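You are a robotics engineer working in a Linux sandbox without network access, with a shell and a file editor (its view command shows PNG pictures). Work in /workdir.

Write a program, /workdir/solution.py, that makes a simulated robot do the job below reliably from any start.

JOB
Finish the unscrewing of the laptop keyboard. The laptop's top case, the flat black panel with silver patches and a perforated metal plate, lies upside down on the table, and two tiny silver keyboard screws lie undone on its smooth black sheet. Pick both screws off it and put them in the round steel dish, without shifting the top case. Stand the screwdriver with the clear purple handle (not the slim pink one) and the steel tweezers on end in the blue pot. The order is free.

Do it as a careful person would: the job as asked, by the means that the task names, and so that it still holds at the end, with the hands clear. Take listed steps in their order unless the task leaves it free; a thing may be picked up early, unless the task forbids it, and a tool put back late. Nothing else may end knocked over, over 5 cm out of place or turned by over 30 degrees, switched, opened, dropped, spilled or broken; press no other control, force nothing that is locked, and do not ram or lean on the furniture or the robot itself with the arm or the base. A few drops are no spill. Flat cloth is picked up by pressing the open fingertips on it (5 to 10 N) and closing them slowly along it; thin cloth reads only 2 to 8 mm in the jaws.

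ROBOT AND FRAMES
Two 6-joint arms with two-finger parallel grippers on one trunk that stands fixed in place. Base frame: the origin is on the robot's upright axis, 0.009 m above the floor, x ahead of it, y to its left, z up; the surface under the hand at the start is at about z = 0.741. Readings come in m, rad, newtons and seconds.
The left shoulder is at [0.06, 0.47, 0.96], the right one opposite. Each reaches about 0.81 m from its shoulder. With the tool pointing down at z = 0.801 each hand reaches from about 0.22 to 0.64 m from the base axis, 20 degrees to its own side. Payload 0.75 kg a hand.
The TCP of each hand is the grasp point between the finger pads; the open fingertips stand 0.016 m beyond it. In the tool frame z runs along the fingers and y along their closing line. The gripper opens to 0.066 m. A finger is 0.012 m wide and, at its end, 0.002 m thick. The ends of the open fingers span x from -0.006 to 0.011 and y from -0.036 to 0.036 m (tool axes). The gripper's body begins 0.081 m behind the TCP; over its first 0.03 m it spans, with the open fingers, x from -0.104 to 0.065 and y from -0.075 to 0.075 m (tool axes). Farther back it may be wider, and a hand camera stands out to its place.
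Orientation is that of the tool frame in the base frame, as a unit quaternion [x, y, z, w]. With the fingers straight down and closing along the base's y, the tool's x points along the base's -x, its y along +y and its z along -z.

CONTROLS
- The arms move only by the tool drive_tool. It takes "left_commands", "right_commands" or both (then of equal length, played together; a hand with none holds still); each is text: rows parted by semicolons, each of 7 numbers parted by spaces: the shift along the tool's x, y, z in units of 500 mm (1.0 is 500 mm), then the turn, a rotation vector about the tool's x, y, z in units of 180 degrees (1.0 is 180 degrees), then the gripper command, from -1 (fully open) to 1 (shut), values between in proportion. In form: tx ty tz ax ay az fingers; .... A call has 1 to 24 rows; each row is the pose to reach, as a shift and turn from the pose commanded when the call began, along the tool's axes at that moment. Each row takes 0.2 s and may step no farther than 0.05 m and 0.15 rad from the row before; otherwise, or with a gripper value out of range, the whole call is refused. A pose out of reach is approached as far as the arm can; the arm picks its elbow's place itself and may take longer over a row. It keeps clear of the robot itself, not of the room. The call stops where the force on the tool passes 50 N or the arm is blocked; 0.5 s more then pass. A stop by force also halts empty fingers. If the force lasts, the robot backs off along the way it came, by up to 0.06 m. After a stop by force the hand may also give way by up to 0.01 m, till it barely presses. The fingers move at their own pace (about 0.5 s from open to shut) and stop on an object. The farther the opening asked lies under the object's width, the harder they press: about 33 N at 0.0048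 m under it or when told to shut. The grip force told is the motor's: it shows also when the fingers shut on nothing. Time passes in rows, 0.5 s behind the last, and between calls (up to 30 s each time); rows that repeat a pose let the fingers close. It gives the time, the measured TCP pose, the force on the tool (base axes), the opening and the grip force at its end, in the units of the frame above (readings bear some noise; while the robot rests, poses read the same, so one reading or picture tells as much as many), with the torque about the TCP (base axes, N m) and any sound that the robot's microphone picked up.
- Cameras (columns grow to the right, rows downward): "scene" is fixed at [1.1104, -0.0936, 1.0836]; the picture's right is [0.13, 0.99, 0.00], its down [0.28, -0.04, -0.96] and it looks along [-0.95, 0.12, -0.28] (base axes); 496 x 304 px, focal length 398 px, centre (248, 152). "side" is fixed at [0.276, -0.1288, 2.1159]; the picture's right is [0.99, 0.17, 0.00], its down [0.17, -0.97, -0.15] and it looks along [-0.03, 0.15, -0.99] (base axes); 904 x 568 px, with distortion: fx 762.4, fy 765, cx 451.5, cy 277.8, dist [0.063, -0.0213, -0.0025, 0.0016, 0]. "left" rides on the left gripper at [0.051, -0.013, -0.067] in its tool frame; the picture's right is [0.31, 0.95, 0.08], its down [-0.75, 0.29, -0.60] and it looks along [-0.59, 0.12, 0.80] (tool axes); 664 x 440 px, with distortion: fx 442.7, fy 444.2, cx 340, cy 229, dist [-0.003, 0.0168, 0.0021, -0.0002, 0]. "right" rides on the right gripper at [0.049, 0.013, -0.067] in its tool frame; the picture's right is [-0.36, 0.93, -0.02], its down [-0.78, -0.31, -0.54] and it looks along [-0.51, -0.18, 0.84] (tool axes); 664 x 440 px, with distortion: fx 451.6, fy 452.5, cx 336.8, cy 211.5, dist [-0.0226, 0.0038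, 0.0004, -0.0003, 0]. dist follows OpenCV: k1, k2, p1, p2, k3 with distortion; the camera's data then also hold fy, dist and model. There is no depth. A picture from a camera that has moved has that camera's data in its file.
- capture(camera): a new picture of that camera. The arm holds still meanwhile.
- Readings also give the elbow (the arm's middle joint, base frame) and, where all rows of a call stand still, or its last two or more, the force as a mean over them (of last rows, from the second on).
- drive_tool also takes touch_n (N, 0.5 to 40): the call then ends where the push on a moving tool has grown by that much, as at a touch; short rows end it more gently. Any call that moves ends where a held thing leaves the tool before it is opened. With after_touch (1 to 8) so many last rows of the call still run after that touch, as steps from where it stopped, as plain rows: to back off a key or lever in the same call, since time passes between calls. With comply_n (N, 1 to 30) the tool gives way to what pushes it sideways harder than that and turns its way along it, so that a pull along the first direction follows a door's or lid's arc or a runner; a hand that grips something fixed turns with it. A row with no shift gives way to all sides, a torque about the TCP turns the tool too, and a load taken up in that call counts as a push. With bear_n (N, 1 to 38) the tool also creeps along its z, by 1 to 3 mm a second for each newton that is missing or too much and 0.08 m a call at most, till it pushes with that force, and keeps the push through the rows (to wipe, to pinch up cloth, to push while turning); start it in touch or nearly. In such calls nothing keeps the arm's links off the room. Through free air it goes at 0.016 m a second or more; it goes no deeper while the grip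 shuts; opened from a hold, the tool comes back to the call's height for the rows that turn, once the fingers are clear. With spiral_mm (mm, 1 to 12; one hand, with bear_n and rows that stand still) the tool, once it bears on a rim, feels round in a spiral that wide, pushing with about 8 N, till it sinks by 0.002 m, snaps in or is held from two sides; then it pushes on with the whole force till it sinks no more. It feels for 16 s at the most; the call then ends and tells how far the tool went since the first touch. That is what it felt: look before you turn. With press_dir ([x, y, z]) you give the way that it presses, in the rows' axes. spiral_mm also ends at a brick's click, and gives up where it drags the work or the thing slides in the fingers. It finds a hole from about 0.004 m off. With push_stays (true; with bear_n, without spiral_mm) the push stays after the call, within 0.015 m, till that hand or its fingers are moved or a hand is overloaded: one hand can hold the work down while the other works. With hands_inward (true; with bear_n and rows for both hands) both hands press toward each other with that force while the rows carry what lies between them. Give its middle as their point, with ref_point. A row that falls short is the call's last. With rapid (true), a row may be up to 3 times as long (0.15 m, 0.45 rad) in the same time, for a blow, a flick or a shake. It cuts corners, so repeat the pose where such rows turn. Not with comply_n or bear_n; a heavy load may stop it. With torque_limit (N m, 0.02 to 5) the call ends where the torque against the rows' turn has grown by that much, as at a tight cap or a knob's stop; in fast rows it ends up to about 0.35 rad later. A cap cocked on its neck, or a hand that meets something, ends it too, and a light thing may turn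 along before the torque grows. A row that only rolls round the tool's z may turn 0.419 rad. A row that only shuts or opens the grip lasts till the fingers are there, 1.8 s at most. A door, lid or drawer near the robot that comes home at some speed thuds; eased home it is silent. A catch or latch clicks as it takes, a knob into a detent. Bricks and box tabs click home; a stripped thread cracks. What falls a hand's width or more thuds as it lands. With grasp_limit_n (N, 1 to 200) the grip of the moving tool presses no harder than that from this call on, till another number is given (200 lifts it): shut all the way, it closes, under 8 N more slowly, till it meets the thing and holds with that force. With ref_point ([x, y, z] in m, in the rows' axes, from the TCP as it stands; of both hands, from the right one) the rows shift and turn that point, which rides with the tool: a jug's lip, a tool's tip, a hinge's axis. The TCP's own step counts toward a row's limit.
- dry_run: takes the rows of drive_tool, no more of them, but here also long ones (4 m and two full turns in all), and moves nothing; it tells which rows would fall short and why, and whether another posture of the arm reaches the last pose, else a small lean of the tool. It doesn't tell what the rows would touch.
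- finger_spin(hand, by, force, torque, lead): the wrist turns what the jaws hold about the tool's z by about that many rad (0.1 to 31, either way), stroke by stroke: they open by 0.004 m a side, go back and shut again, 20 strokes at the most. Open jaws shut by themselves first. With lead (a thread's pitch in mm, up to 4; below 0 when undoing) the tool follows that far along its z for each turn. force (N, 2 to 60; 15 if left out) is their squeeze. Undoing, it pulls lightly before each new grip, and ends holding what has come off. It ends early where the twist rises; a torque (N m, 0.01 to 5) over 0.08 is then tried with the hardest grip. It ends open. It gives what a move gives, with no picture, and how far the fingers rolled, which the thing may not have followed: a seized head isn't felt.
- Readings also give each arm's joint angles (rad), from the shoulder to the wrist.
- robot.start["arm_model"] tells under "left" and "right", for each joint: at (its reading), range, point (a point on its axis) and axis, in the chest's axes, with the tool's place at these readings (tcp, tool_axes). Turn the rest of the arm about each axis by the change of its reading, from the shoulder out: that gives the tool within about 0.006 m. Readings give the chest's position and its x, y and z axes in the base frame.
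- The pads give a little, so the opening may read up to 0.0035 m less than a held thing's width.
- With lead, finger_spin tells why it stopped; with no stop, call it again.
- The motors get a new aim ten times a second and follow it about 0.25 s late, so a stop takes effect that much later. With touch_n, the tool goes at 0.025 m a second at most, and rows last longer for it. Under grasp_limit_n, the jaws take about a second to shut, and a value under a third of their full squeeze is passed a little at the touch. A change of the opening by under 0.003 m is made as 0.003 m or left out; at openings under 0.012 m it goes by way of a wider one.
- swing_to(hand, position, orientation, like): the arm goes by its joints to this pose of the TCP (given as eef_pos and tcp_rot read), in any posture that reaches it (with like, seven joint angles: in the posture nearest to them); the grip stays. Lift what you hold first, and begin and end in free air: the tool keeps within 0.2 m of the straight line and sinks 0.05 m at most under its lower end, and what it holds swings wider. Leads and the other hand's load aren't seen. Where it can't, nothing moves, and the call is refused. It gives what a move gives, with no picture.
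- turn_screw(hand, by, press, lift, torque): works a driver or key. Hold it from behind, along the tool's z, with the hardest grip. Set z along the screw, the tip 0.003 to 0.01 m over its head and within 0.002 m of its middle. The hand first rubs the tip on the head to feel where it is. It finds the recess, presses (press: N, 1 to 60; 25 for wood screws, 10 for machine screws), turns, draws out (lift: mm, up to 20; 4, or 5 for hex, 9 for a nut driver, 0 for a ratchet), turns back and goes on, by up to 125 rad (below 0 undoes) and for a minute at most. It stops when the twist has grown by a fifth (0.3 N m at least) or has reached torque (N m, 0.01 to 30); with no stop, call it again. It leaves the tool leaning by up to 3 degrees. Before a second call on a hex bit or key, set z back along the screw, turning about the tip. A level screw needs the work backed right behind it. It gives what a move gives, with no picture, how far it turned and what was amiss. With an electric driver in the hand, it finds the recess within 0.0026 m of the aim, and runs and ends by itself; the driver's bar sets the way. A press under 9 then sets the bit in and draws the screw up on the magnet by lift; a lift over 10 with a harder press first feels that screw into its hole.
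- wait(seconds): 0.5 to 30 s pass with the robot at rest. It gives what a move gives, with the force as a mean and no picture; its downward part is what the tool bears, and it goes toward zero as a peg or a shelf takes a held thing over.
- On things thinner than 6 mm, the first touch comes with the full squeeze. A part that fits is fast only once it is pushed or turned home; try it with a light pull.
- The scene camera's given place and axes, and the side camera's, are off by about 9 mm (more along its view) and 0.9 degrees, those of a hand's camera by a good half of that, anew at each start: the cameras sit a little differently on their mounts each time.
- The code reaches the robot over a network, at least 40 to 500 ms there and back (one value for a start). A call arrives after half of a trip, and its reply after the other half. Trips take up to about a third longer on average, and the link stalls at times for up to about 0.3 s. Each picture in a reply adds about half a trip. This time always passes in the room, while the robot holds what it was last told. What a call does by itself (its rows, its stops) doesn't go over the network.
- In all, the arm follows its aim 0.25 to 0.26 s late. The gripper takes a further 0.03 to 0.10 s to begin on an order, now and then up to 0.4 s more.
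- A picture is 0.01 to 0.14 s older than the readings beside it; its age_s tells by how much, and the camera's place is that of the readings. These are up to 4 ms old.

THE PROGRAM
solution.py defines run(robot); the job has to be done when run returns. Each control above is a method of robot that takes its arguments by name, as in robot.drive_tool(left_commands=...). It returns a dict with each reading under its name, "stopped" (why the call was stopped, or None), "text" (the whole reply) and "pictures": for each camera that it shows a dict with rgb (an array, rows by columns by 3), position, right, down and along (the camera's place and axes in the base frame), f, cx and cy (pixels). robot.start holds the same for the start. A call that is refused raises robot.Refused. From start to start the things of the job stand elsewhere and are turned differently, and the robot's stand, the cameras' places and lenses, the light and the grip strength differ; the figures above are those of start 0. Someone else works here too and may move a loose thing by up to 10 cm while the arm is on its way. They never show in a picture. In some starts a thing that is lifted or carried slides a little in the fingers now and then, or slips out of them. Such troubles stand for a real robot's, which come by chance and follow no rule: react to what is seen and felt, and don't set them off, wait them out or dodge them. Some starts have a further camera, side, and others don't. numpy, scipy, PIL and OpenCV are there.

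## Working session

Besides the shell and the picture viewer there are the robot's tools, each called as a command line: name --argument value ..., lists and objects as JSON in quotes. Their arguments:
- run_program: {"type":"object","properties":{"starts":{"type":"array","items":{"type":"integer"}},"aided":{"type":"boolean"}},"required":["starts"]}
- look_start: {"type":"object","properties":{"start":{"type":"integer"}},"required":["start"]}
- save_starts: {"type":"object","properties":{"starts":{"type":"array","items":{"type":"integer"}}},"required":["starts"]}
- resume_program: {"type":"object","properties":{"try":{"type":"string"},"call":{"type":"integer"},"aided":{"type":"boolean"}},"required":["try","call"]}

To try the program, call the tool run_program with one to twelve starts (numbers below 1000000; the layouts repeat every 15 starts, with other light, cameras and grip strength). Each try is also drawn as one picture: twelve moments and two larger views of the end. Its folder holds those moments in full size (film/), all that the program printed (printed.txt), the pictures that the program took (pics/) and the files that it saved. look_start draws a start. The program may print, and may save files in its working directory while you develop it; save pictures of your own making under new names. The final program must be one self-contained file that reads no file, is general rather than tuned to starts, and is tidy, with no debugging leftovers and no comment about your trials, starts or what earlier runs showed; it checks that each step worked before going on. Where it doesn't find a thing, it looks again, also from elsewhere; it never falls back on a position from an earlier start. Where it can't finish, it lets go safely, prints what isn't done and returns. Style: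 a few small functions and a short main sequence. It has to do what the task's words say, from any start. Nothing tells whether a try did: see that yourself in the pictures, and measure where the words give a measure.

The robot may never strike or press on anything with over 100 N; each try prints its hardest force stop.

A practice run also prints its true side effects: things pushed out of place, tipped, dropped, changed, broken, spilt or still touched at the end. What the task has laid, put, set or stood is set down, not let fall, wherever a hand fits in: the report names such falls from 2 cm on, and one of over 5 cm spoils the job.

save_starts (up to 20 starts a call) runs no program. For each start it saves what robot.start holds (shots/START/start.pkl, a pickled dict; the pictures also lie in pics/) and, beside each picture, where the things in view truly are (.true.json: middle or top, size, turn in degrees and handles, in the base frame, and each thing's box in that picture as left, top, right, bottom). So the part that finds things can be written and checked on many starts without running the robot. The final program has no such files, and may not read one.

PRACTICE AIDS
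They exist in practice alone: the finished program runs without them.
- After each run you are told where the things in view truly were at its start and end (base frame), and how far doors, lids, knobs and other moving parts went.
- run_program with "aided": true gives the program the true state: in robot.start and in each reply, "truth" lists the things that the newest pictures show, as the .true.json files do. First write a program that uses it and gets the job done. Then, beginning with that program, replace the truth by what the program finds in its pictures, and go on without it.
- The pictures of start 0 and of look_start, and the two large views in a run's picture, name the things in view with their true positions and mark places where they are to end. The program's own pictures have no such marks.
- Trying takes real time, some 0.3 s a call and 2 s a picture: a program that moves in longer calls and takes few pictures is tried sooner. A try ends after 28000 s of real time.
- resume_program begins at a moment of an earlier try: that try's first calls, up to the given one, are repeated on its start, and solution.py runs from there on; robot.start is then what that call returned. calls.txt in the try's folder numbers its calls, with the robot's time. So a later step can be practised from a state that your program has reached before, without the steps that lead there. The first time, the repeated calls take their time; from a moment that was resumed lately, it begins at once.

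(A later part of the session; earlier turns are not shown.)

View /workdir/v/m.png

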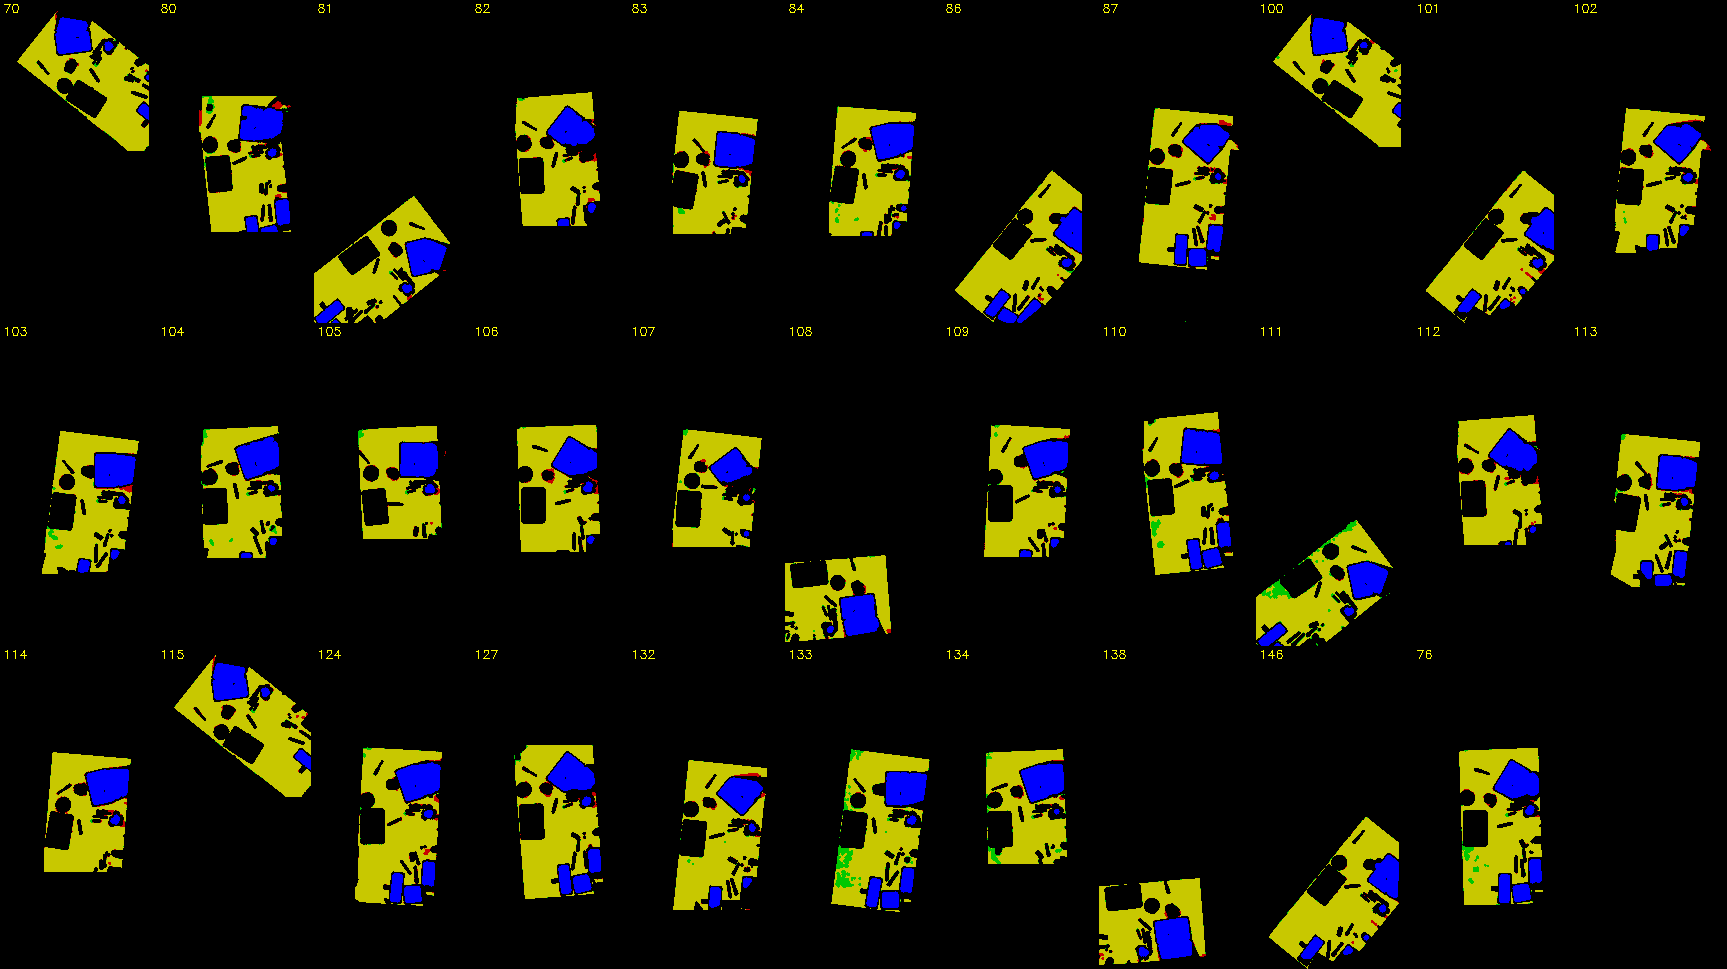

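```bash
cd /workdir && ls && wc -l parts/*.py
```

```text
dev
final_v1.py
parts
parts_ctx5
pics
runs
shots
solution.py
start0
v
   97 parts/a_kin.py
  202 parts/b_view.py
  125 parts/c_find.py
  181 parts/d_arm.py
  188 parts/e_bench.py
  100 parts/f_screws.py
  160 parts/g_tools.py
   51 parts/h_main.py
 1104 total
```

```bash
cd /workdir && cat parts/a_kin.py parts/b_view.py parts/c_find.py
```

```text
"""Put the two loose keyboard screws in the dish, and stand the tweezers and the purple screwdriver in the pot.

The hand cameras first sweep the table. Overlapping pictures give the arms' errors, the table's height and a top-down
map, on which each thing is found by its shape and colours. Every thing is looked at again just before it is taken,
heights are felt by touch, and each step is checked by the fingers' opening and a new picture, and repeated if need be.
"""
from collections import namedtuple
from functools import lru_cache

import cv2
import numpy as np
from scipy.ndimage import map_coordinates
from scipy.optimize import least_squares, minimize
from scipy.spatial.transform import Rotation

X, Y, Z = np.eye(3)
DOWN = np.diag([-1.0, 1.0, -1.0])

# The arm: its links, the ranges of its joints, the fingertips' place in the tool frame, and the fingers' openings.
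UPPER_ARM, FOREARM, HAND = np.array([0.0595, 0.0, 0.3]), 0.3, 0.2
LOWEST = np.radians([-175, -104, 2, -175, -105, -175])
HIGHEST = np.radians([175, 70, 178, 175, 126, 175])
SHOULDER = np.eye(6)[1]
TIP = np.array([0.002, 0.0, 0.016])
OPEN, EMPTY = 0.066, 0.0009

# A first guess of the table's height, which is then measured, and the heights of things above it.
TABLE, SHEET, RIM, POT_FLOOR, DISH_FLOOR = 0.75, 0.0055, 0.085, 0.003, 0.002


# ---------------------------------------------------------------- geometry and kinematics

def turn(axis, angle):
    """Rotation matrices about an axis, for one angle or an array of them."""
    vectors = np.asarray(angle, float)[..., None] * axis
    return Rotation.from_rotvec(vectors.reshape(-1, 3)).as_matrix().reshape(vectors.shape + (3,))


def level(angle):
    return np.stack([np.cos(angle), np.sin(angle), np.zeros_like(angle)], -1)


def apart(a, b):
    """Distance as seen from above."""
    return np.linalg.norm((a - b)[..., :2], axis=-1)


def ramp(value, low, high):
    return np.clip((value - low) / (high - low), 0, 1)


def choices(*values):
    """Every combination of the values, as one flat array for each."""
    return [grid.ravel() for grid in np.meshgrid(*values, indexing="ij")]


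def forward(shoulder, q):
    """Tool position and rotation for joint angles."""
    q = np.moveaxis(q, -1, 0)
    upper = turn(Z, q[0]) @ turn(Y, q[1])
    fore = upper @ turn(Y, q[2])
    tool = fore @ turn(Z, q[3]) @ turn(Y, q[4]) @ turn(Z, q[5])
    return shoulder + upper @ UPPER_ARM + FOREARM * fore[..., 2] + HAND * tool[..., 2], tool


def inverse(shoulder, position, rotation, flip=1):
    """Joint angles for tool poses, NaN where they are out of reach."""
    x, y, z = np.moveaxis(position - HAND * rotation[..., 2] - shoulder, -1, 0)
    upper, crook = np.linalg.norm(UPPER_ARM), np.arctan2(UPPER_ARM[0], UPPER_ARM[2])
    cosine = (x * x + y * y + z * z - upper**2 - FOREARM**2) / (2 * upper * FOREARM)
    bend = np.arccos(np.where(abs(cosine) <= 1, cosine, np.nan))
    waist = np.arctan2(y, x)
    lift = np.arctan2(np.hypot(x, y), z) - np.arctan2(FOREARM * np.sin(bend), upper + FOREARM * cosine) - crook
    wrist = turn(Y, -np.nan_to_num(lift + bend + crook)) @ turn(Z, -waist) @ rotation
    return np.stack([waist, lift, bend + crook,
                     np.arctan2(flip * wrist[..., 1, 2], flip * wrist[..., 0, 2]),
                     flip * np.arccos(np.clip(wrist[..., 2, 2], -1, 1)),
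                     np.arctan2(flip * wrist[..., 2, 1], -flip * wrist[..., 2, 0])], -1)


def load(q):
    """Torques of the arm's own weight on its joints, in N m."""
    _, lift, elbow, roll, pitch, _ = np.moveaxis(q, -1, 0)
    sine, cosine = np.sin(lift + elbow), np.cos(lift + elbow)
    fore = 4.2 * sine + 1.1 * (sine * np.cos(pitch) + cosine * np.cos(roll) * np.sin(pitch))
    return np.stack([0 * fore, 6.6 * np.sin(lift + 0.15) + fore, fore, -1.1 * sine * np.sin(roll) * np.sin(pitch),
                     1.1 * (cosine * np.sin(pitch) + sine * np.cos(roll) * np.cos(pitch)), 0 * fore], -1)


def true_angles(q, errors):
    return q + errors[..., :6] + errors[..., 12:] * load(q)


def fingertips(shoulder, q, errors):
    """Where the fingertips truly are at these joint readings, and how the hand is turned."""
    position, rotation = forward(shoulder, true_angles(q, errors))
    return position + rotation @ TIP, rotation


# ---------------------------------------------------------------- pictures and self-calibration

FINGER = np.array([[.0131, .0149, -.014], [.0069, .0022, .016], [.0069, 0, .016], [-.0028, 0, .016],
                   [-.0133, .0028, -.014]])
WOOD, OTHER, STEEL, BRIGHT, DARK, BLUE, PURPLE, SURELY_WOOD = MATERIALS = range(8)
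# Spread of the unknowns of one arm: joint offsets, the camera's turn and shift, the joints' give under load.
SPREAD = np.array([.005, .012, .015, .03, .03, .03] + [.006] * 3 + [.0003] * 3 + [0, .003, .005, .02, .02, 0])


def fingers(width):
    """Outlines of the two fingertips in the tool frame."""
    return [((FINGER + Y * width / 2) * [1, side, 1])[::side] for side in (1, -1)]


def wood(rgb):
    r, g, b = np.moveaxis(rgb.astype(np.float32) + 6, -1, 0)
    return (r > 1.4 * g) & (g > 1.2 * b)


def brightness(rgb):
    return np.log(rgb.mean(-1, dtype=np.float32) + 15)


class View:
    """A picture from a hand camera, with the camera's place as calibrated."""

    def __init__(self, picture, arm):
        self.rgb, self.arm, self.q, self.width = picture["rgb"], arm, arm.q, arm.width
        self.focal = np.array([picture["f"], picture.get("fy", picture["f"])])
        self.middle = np.array([picture["cx"], picture["cy"]])
        self.dist = picture.get("dist", np.zeros(5))
        position, rotation = forward(arm.shoulder, arm.q)
        self.mount = rotation.T @ (picture["position"] - position)
        self.mount_axes = rotation.T @ np.column_stack([picture[k] for k in ("right", "down", "along")])
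        self.position, self.axes = camera_pose(arm.shoulder, arm.q, arm.errors, self.mount + arm.bracket, self.mount_axes)

    def pixels(self, local):
        x, y = np.moveaxis(np.clip(local[..., :2] / np.maximum(local[..., 2:], 1e-6), -1.6, 1.6), -1, 0)
        k1, k2, p1, p2, _ = self.dist
        square = x * x + y * y
        gain = 1 + k1 * square + k2 * square**2 + 2 * p1 * y + 2 * p2 * x
        return np.stack([x * gain + p2 * square, y * gain + p1 * square], -1) * self.focal + self.middle

    def project(self, points):
        return self.pixels((points - self.position) @ self.axes)

    def project_tool(self, points):
        return self.pixels((points - self.mount - self.arm.bracket) @ self.mount_axes)

    def clear(self, width=None):
        """Mask of the pixels that the fingers leave free."""
        mask = np.zeros(self.rgb.shape[:2], np.uint8)
        mask[3:-3, 3:-3] = 1
        for outline in map(self.project_tool, fingers(width or self.width)):
            outline[[0, 4]] += 20 * (outline[[0, 4]] - outline[[1, 3]])
            cv2.fillPoly(mask, [np.int32(outline)], 0)
        return cv2.erode(mask, np.ones((9, 9)))

    def sights(self):
        """Lines of sight in the tool frame, from over the fingertips to the middle of the picture's widest free part."""
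        widest = cv2.minMaxLoc(cv2.distanceTransform(self.clear(OPEN), cv2.DIST_L2, 5))[3]
        return np.linspace([0, -0.12, 1], [*((widest - self.middle) / self.focal), 1], 3) @ self.mount_axes.T

    @property
    @lru_cache(48)
    def materials(self):
        """How much each pixel looks like each material. The fingers tell the white balance and the wood the exposure."""
        cast = np.log(np.median(self.rgb[self.clear() == 0], 0) + 2) - [0.11, 0, -0.11]
        r, g, b = np.moveaxis(np.float32(np.log(self.rgb + 4.0) - np.clip(cast - cast.mean(), -0.1, 0.1)), -1, 0)
        light = self.rgb.mean(-1) / np.clip(np.median(np.append(self.rgb[wood(self.rgb) & (self.clear() > 0), 0], 140)), 110, 200)
        warmth_nearby = cv2.morphologyEx(cv2.GaussianBlur(r - b, (0, 0), 2), cv2.MORPH_CLOSE, np.ones((31, 31)))
        other = ramp((r - b) / np.clip(warmth_nearby, np.interp(r, [3.8, 4.6], [1, 0.4]), 1), 0.8, 0.35)
        green, bright = g - (r + b) / 2, ramp(light, 0.55, 1.1)
        pale, violet = other * ramp(b - r, 0.65, 0.35) * ramp(green, 0.25, 0.12), ramp(green, -0.04, -0.14)
        return np.uint8(255 * np.stack([1 - other, other, pale * (1 - violet) * ramp(light, 0.4, 0.72), other * bright,
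                                        other * (1 - bright), ramp(b - r, 0.05, 0.4) * ramp(light, 0.75, 0.45),
                                        pale * violet * ramp(b, 3.2, 3.7), wood(self.rgb)], -1))

    def sample(self, points, image):
        """The image's values at a grid of points in the room, and which of them the picture shows."""
        where = self.project(points).astype(np.float32)
        return cv2.remap(image, where, None, cv2.INTER_LINEAR), cv2.remap(self.clear(), where, None, cv2.INTER_NEAREST)

    def gaze(self, height):
        """Where the middle of the picture meets a level plane."""
        return self.position + self.axes[:, 2] * (height - self.position[2]) / self.axes[2, 2]


def camera_pose(shoulder, q, errors, mount, mount_axes):
    position, rotation = forward(shoulder, true_angles(q, errors))
    twist = Rotation.from_rotvec(errors[..., 6:9]).as_matrix()
    local = TIP[:, None] + twist @ (mount + errors[..., 9:12] - TIP)[..., None]
    return position + (rotation @ local)[..., 0], rotation @ twist @ mount_axes


def grid(centre, half_length, half_width, step, angle=0.0):
    """A level grid of points whose columns run along the angle."""
    along, across = (np.arange(-round(half / step), round(half / step) + 1) * step for half in (half_length, half_width))
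    return centre + along[None, :, None] * level(angle) + across[:, None, None] * level(angle + np.pi / 2)


def fit_bracket(views):
    """How far the camera sits from its stated place, by where the open fingers show in its pictures."""
    light = np.percentile([view.rgb.max(2) for view in views], 80, axis=0).clip(0, 110) + 10.0
    edges = np.array([[a + (b - a) * f, a + (b - a) * (f + 0.01)]
                      for outline in fingers(OPEN) for a, b in zip(outline, outline[1:])
                      if np.linalg.norm(a - b) > 0.005 for f in np.linspace(0.08, 0.92, 10)])

    def contrast(shift, image, gap):
        start, end = np.moveaxis(views[0].project_tool(edges - shift), 1, 0)
        normal = (end - start)[:, ::-1] * [-gap, gap] / np.linalg.norm(end - start, axis=1, keepdims=True)
        inside, outside = (map_coordinates(image, p.T[::-1], order=1, mode="nearest") for p in (start - normal, start + normal))
        return np.mean(inside - outside)

    shift = np.zeros(3)
    for gap in (24, 12, 6, 3, 1.5):
        image = cv2.GaussianBlur(light if gap < 4 else np.log(light), (0, 0), gap)
        options = dict(initial_simplex=shift + np.eye(4, 3, -1) * gap / 4000, xatol=3e-5, fatol=1)
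        shift = minimize(contrast, shift, (image, gap), "Nelder-Mead", options=options).x
    return shift


def describe(view, height):
    """Find the picture's keypoints on its top-down image."""
    centre = view.gaze(height)
    step = np.linalg.norm(centre - view.position) / 450
    rgb, seen = view.sample(grid(centre, 360 * step, 360 * step, step), view.rgb)
    light = brightness(rgb)
    detail = np.uint8(np.clip(128 + 110 * (light - cv2.GaussianBlur(light, (0, 0), 12)), 0, 255))
    keys, view.looks = cv2.SIFT_create(1000, contrastThreshold=0.012).detectAndCompute(detail, cv2.erode(seen, np.ones((9, 9))))
    cells = np.array([key.pt for key in keys]).reshape(-1, 2)
    view.spots = centre + (cells - 360) * step @ np.eye(2, 3)
    view.rays = (view.spots - view.position) @ view.axes
    view.on_wood = map_coordinates(cv2.blur(np.float32(wood(rgb)), (15, 15)), cells.T[::-1], order=0) > 0.8


def match(a, b):
    """Up to twenty pairs of keypoints that two pictures share."""
    if min(len(a.spots), len(b.spots)) < 8:
        return []
    pairs = np.array([(best.queryIdx, best.trainIdx) for best, second in cv2.BFMatcher().knnMatch(a.looks, b.looks, k=2)
                      if best.distance < 0.8 * second.distance], int).reshape(-1, 2)
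    pairs = pairs[np.linalg.norm(a.spots[pairs[:, 0]] - b.spots[pairs[:, 1]], axis=1) < 0.09]
    for column, view in enumerate((a, b)):
        pairs = pairs[np.unique(view.spots[pairs[:, column], 0], return_index=True)[1]]
    if len(pairs) < 8:
        return []
    _, agree = cv2.findHomography(a.spots[pairs[:, 0], :2], b.spots[pairs[:, 1], :2], cv2.RANSAC, 0.003)
    if agree is None or agree.sum() < 8:
        return []
    return np.random.default_rng(0).permutation(pairs[agree[:, 0] > 0])[:20]


class Calibration:
    """Finds the arms' errors and the table's height by making overlapping pictures agree."""

    def __init__(self, arms):
        self.arms, self.views, self.ties, self.touches, self.table = arms, [], [], [], TABLE
        self.unknowns = np.zeros(1 + 2 * len(SPREAD))

    def add(self, view):
        describe(view, self.table + SHEET)
        for index, other in enumerate(self.views):
            if np.linalg.norm(view.gaze(self.table) - other.gaze(self.table)) < 0.5:
                self.ties += [(len(self.views), index, view.rays[a], other.rays[b], view.on_wood[a]) for a, b in match(view, other)]
        self.views.append(view)

    def learn(self, views):
        for view in views:
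            self.add(view)
        if self.ties:
            self.solve()

    def solve(self):
        first, second, first_ray, second_ray, on_wood = map(np.array, zip(*self.ties))
        arm, shoulder, q, mount, mount_axes = map(np.array, zip(*[
            (self.arms.index(v.arm), v.arm.shoulder, v.q, v.mount + v.arm.bracket, v.mount_axes) for v in self.views]))

        def unpack(unknowns):
            errors = unknowns[1:].reshape(2, -1) * SPREAD
            return (TABLE + 0.012 * unknowns[0], errors) + camera_pose(shoulder, q, errors[arm], mount, mount_axes)

        def misfit(unknowns):
            table, errors, position, axes = unpack(unknowns)
            felt = [(fingertips(hand.shoulder, posture, errors[self.arms.index(hand)])[0][2] - table - height) / 0.0007
                    for hand, posture, height in self.touches]
            a, b = (np.einsum("nij,nj->ni", axes[i], ray) for i, ray in ((first, first_ray), (second, second_ray)))
            a, b = a / a[:, 2:], b / b[:, 2:]
            over_a, over_b = (position[i, 2] - table - np.where(on_wood, 0, SHEET) for i in (first, second))
            gap = position[first] - a * over_a[:, None] - position[second] + b * over_b[:, None]
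            parallax, blur = np.linalg.norm(a - b, axis=1) + 1e-9, 0.001 * (over_a + over_b)
            seen = np.stack([np.cross(gap, a - b)[:, 2] / blur,
                             (gap * (a - b)).sum(1) / np.hypot(blur, parallax * np.where(on_wood, 0.001, 0.002))]) / parallax
            return np.r_[(0.5 * seen / (1 + (seen**2).sum(0))**0.3).ravel(), felt, unknowns]

        self.unknowns = least_squares(misfit, self.unknowns, ftol=1e-4).x
        self.table, errors, positions, axes = unpack(self.unknowns)
        self.arms[0].errors, self.arms[1].errors = errors
        for index, view in enumerate(self.views):
            view.position, view.axes = positions[index], axes[index]


# ---------------------------------------------------------------- finding things

def box(left, right, low, high):
    """A region, as a function that tells how many mm a point lies inside it."""
    return lambda u, v: np.minimum(np.minimum(u - left, right - u), np.minimum(v - low, high - v))


def disc(radius):
    return lambda u, v: radius - np.hypot(u, v)


def around(region, near, far):
    return lambda u, v: np.minimum(-region(u, v) - near, region(u, v) + far)


def union(*regions):
    return lambda u, v: np.max([region(u, v) for region in regions], 0)


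def blade(u, v):
    return np.minimum(box(-62, 62, -4.2, 4.2)(u, v), (72 - u) / 9 - abs(v))


def leaf(side, start, end):
    """A stretch of one leaf of the tweezers, seen edge on."""
    return lambda u, v: box(start, end, -0.6, 0.6)(u, v - side * (2.3 + 0.029 * u))


def black_sheet(u, v):
    return np.minimum(box(-142, 142, -77, 24)(u, v), -union(PLATE, PATCHES)(u, v))


PANEL = box(-151, 151, -99, 99)
PLATE = union(box(-57, 36, -24, 24), box(-57, 85, -24, 8), box(-65, 26, -29, -13))
PATCHES = union(box(-130, -116, -38, -24), box(-4, 9, -46, -32), box(52, 73, -61, -42))
HANDLE, SHAFT = box(-67, -3, -6, 6), box(0, 66, -1.5, 1.5)

# A kind of thing: half its length and width, the heights of its outline, the least fit that counts, and its parts in mm.
Kind = namedtuple("Kind", "name half_length half_width heights least parts")
CASE = Kind("top case", 0.151, 0.099, [SHEET], 0.18, [
    (BRIGHT, PLATE), (BRIGHT, box(-143, -77, 26, 93)), (DARK, black_sheet), (DARK, box(115, 145, 0, 70)),
    (OTHER, around(PANEL, -10, 0)), (WOOD, around(PANEL, 0, 10))])
DISH = Kind("dish", 0.058, 0.058, [0.021], 0.33, [
    (STEEL, disc(45)), (OTHER, around(disc(58), -8, 0)), (WOOD, around(disc(58), 0, 10))])
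POT = Kind("pot", 0.039, 0.039, [0.03, RIM], 0.12, [
    (DARK, disc(39)), (BLUE, around(disc(39), -8, 0)), (WOOD, around(disc(39), 0, 15))])
SCREWDRIVER = Kind("screwdriver", 0.0675, 0.007, [0.006], 0.15, [
    (PURPLE, HANDLE), (OTHER, box(-67, -3, 3.5, 5.5)), (OTHER, box(-67, -3, -5.5, -3.5)), (OTHER, SHAFT),
    (WOOD, around(union(HANDLE, SHAFT), 1, 6)), (WOOD, box(5, 45, 3, 6)), (WOOD, box(5, 45, -6, -3))])
TWEEZERS = Kind("tweezers", 0.0625, 0.004, [0.003], 0.25, [
    (STEEL, blade), (STEEL, box(-60, 0, -3, 3)), (OTHER, union(box(-62, -54, -4, 4), box(50, 62, -1, 1))),
    (WOOD, union(box(-68, -63, -4, 4), around(box(55, 60, 0, 0), 3, 5))),
    (WOOD, box(-62, 62, 5, 11)), (WOOD, box(-62, 62, -11, -5))])
TWEEZERS_ON_EDGE = TWEEZERS._replace(heights=[0.008], parts=[
    (OTHER, leaf(1, 0, 62)), (OTHER, leaf(-1, 0, 62)), (STEEL, box(-62, -35, -1, 1)), (WOOD, box(25, 62, -1, 1)),
    (WOOD, box(-68, -63, -2, 2)), (WOOD, box(-62, 62, 6, 11)), (WOOD, box(-62, 62, -11, -6))])
Found = namedtuple("Found", "centre angle height score")
# The height of a screw, and the step of the grids on which screws are sought.
HEAD, FINE = 0.003, 0.00025


def mosaic(views, points, heights):
    """A top-down map of materials; wood shows wherever it is seen at one of the heights."""
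    total, weights = np.zeros(points.shape[:2] + (len(MATERIALS),), np.float32), np.full(points.shape[:2], 1e-9, np.float32)
    for view in views:
        left, top, columns, rows = cv2.boundingRect(np.uint8(apart(points, view.gaze(TABLE)) < 0.4))
        near = np.s_[top:top + rows + 1, left:left + columns + 1]
        layers, seen = zip(*(view.sample(points[near] + Z * height, view.materials) for height in heights))
        seen = np.all(seen, 0)
        layers = np.array(layers)[:, seen] / 255
        layers[..., WOOD] = layers[..., WOOD].max(0)
        weight = np.linalg.norm(points[near][seen] - view.position, axis=1)**-4
        total[near][seen] += layers.min(0) * weight[:, None]
        weights[near][seen] += weight
    return total / weights[..., None]


def best_fit(kind, views, centre, reach, step, angles):
    """The place and angle, within reach of the centre, at which all parts of the thing fit best."""
    cells = round((np.hypot(kind.half_length, kind.half_width) + 0.01) / step)
    points = grid(centre, *np.full(2, cells * step) + reach, step)
    layers, best = cv2.split(mosaic(views, points, kind.heights)), Found(centre, 0.0, 0.0, 0.0)
    for angle in [0.0] if kind.half_length == kind.half_width else angles:
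        u, v, _ = np.moveaxis(1000 * grid(0, cells * step, cells * step, step, -angle), -1, 0)
        score = 1
        for material, region in kind.parts:
            stamp = np.float32(ramp(region(u, v), -500 * step, 500 * step))
            score = score * cv2.matchTemplate(layers[material], stamp / stamp.sum(), cv2.TM_CCORR)
        _, top, _, (column, row) = cv2.minMaxLoc(score)
        if top > best.score:
            best = Found(points[row + cells, column + cells], angle, kind.heights[-1], top)
    return best


def find(kind, views, centre, reach):
    """Look for a thing in the pictures, on each face that it may lie on, first coarsely and then finely."""
    step, fits = np.clip(kind.half_length / 32, 0.002, 0.005), []
    for face in [kind, TWEEZERS_ON_EDGE] if kind is TWEEZERS else [kind]:
        rough = best_fit(face, views, centre, reach, step, np.radians(np.arange(0, 360, 4)))
        angles = rough.angle + np.radians(np.add.outer([0, 180], np.arange(-3, 3.1, 0.5)).ravel())
        fits.append(best_fit(face, views, rough.centre, 0.01, step / 4, angles))
    return max(fits, key=lambda fit: fit.score)


def specks(views, points, least, region=True, strictness=2):
    """Spots of a screw head's size that stand out from a calm surrounding, the clearest first."""
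    radius, scores = np.hypot(*np.mgrid[-19:20, -19:20]), []
    for view in views:
        rgb, seen = view.sample(points, view.rgb)
        light = cv2.GaussianBlur(np.log(rgb + np.float32(15)), (0, 0), 1)
        light -= cv2.blur(light, (61, 61))
        (spot, spot_square), (ring, ring_square) = ([cv2.filter2D(light**power, -1, shape / shape.sum()) for power in (1, 2)]
                                                    for shape in (ramp(radius, 10, 5), abs(radius - 18) < 0.7))
        contrast, unrest = (np.sqrt(abs(x).mean(-1)) for x in (spot_square - 2 * spot * ring + ring**2, ring_square - ring**2))
        scores.append(np.ma.array(contrast - strictness * unrest, mask=cv2.erode(seen, np.ones((9, 9))) == 0))
    score, found = np.ma.median(np.ma.stack(scores), 0).filled(0) * region, []
    tops = []  # dev
    while score.max() > least:
        tops.append(score.max())  # dev
        found.append(points[np.unravel_index(score.argmax(), score.shape)] - HEAD * Z)
        score[apart(points, found[-1]) < 0.005] = 0
    trace('specks', least, np.array(tops), score.max())
    return found
```

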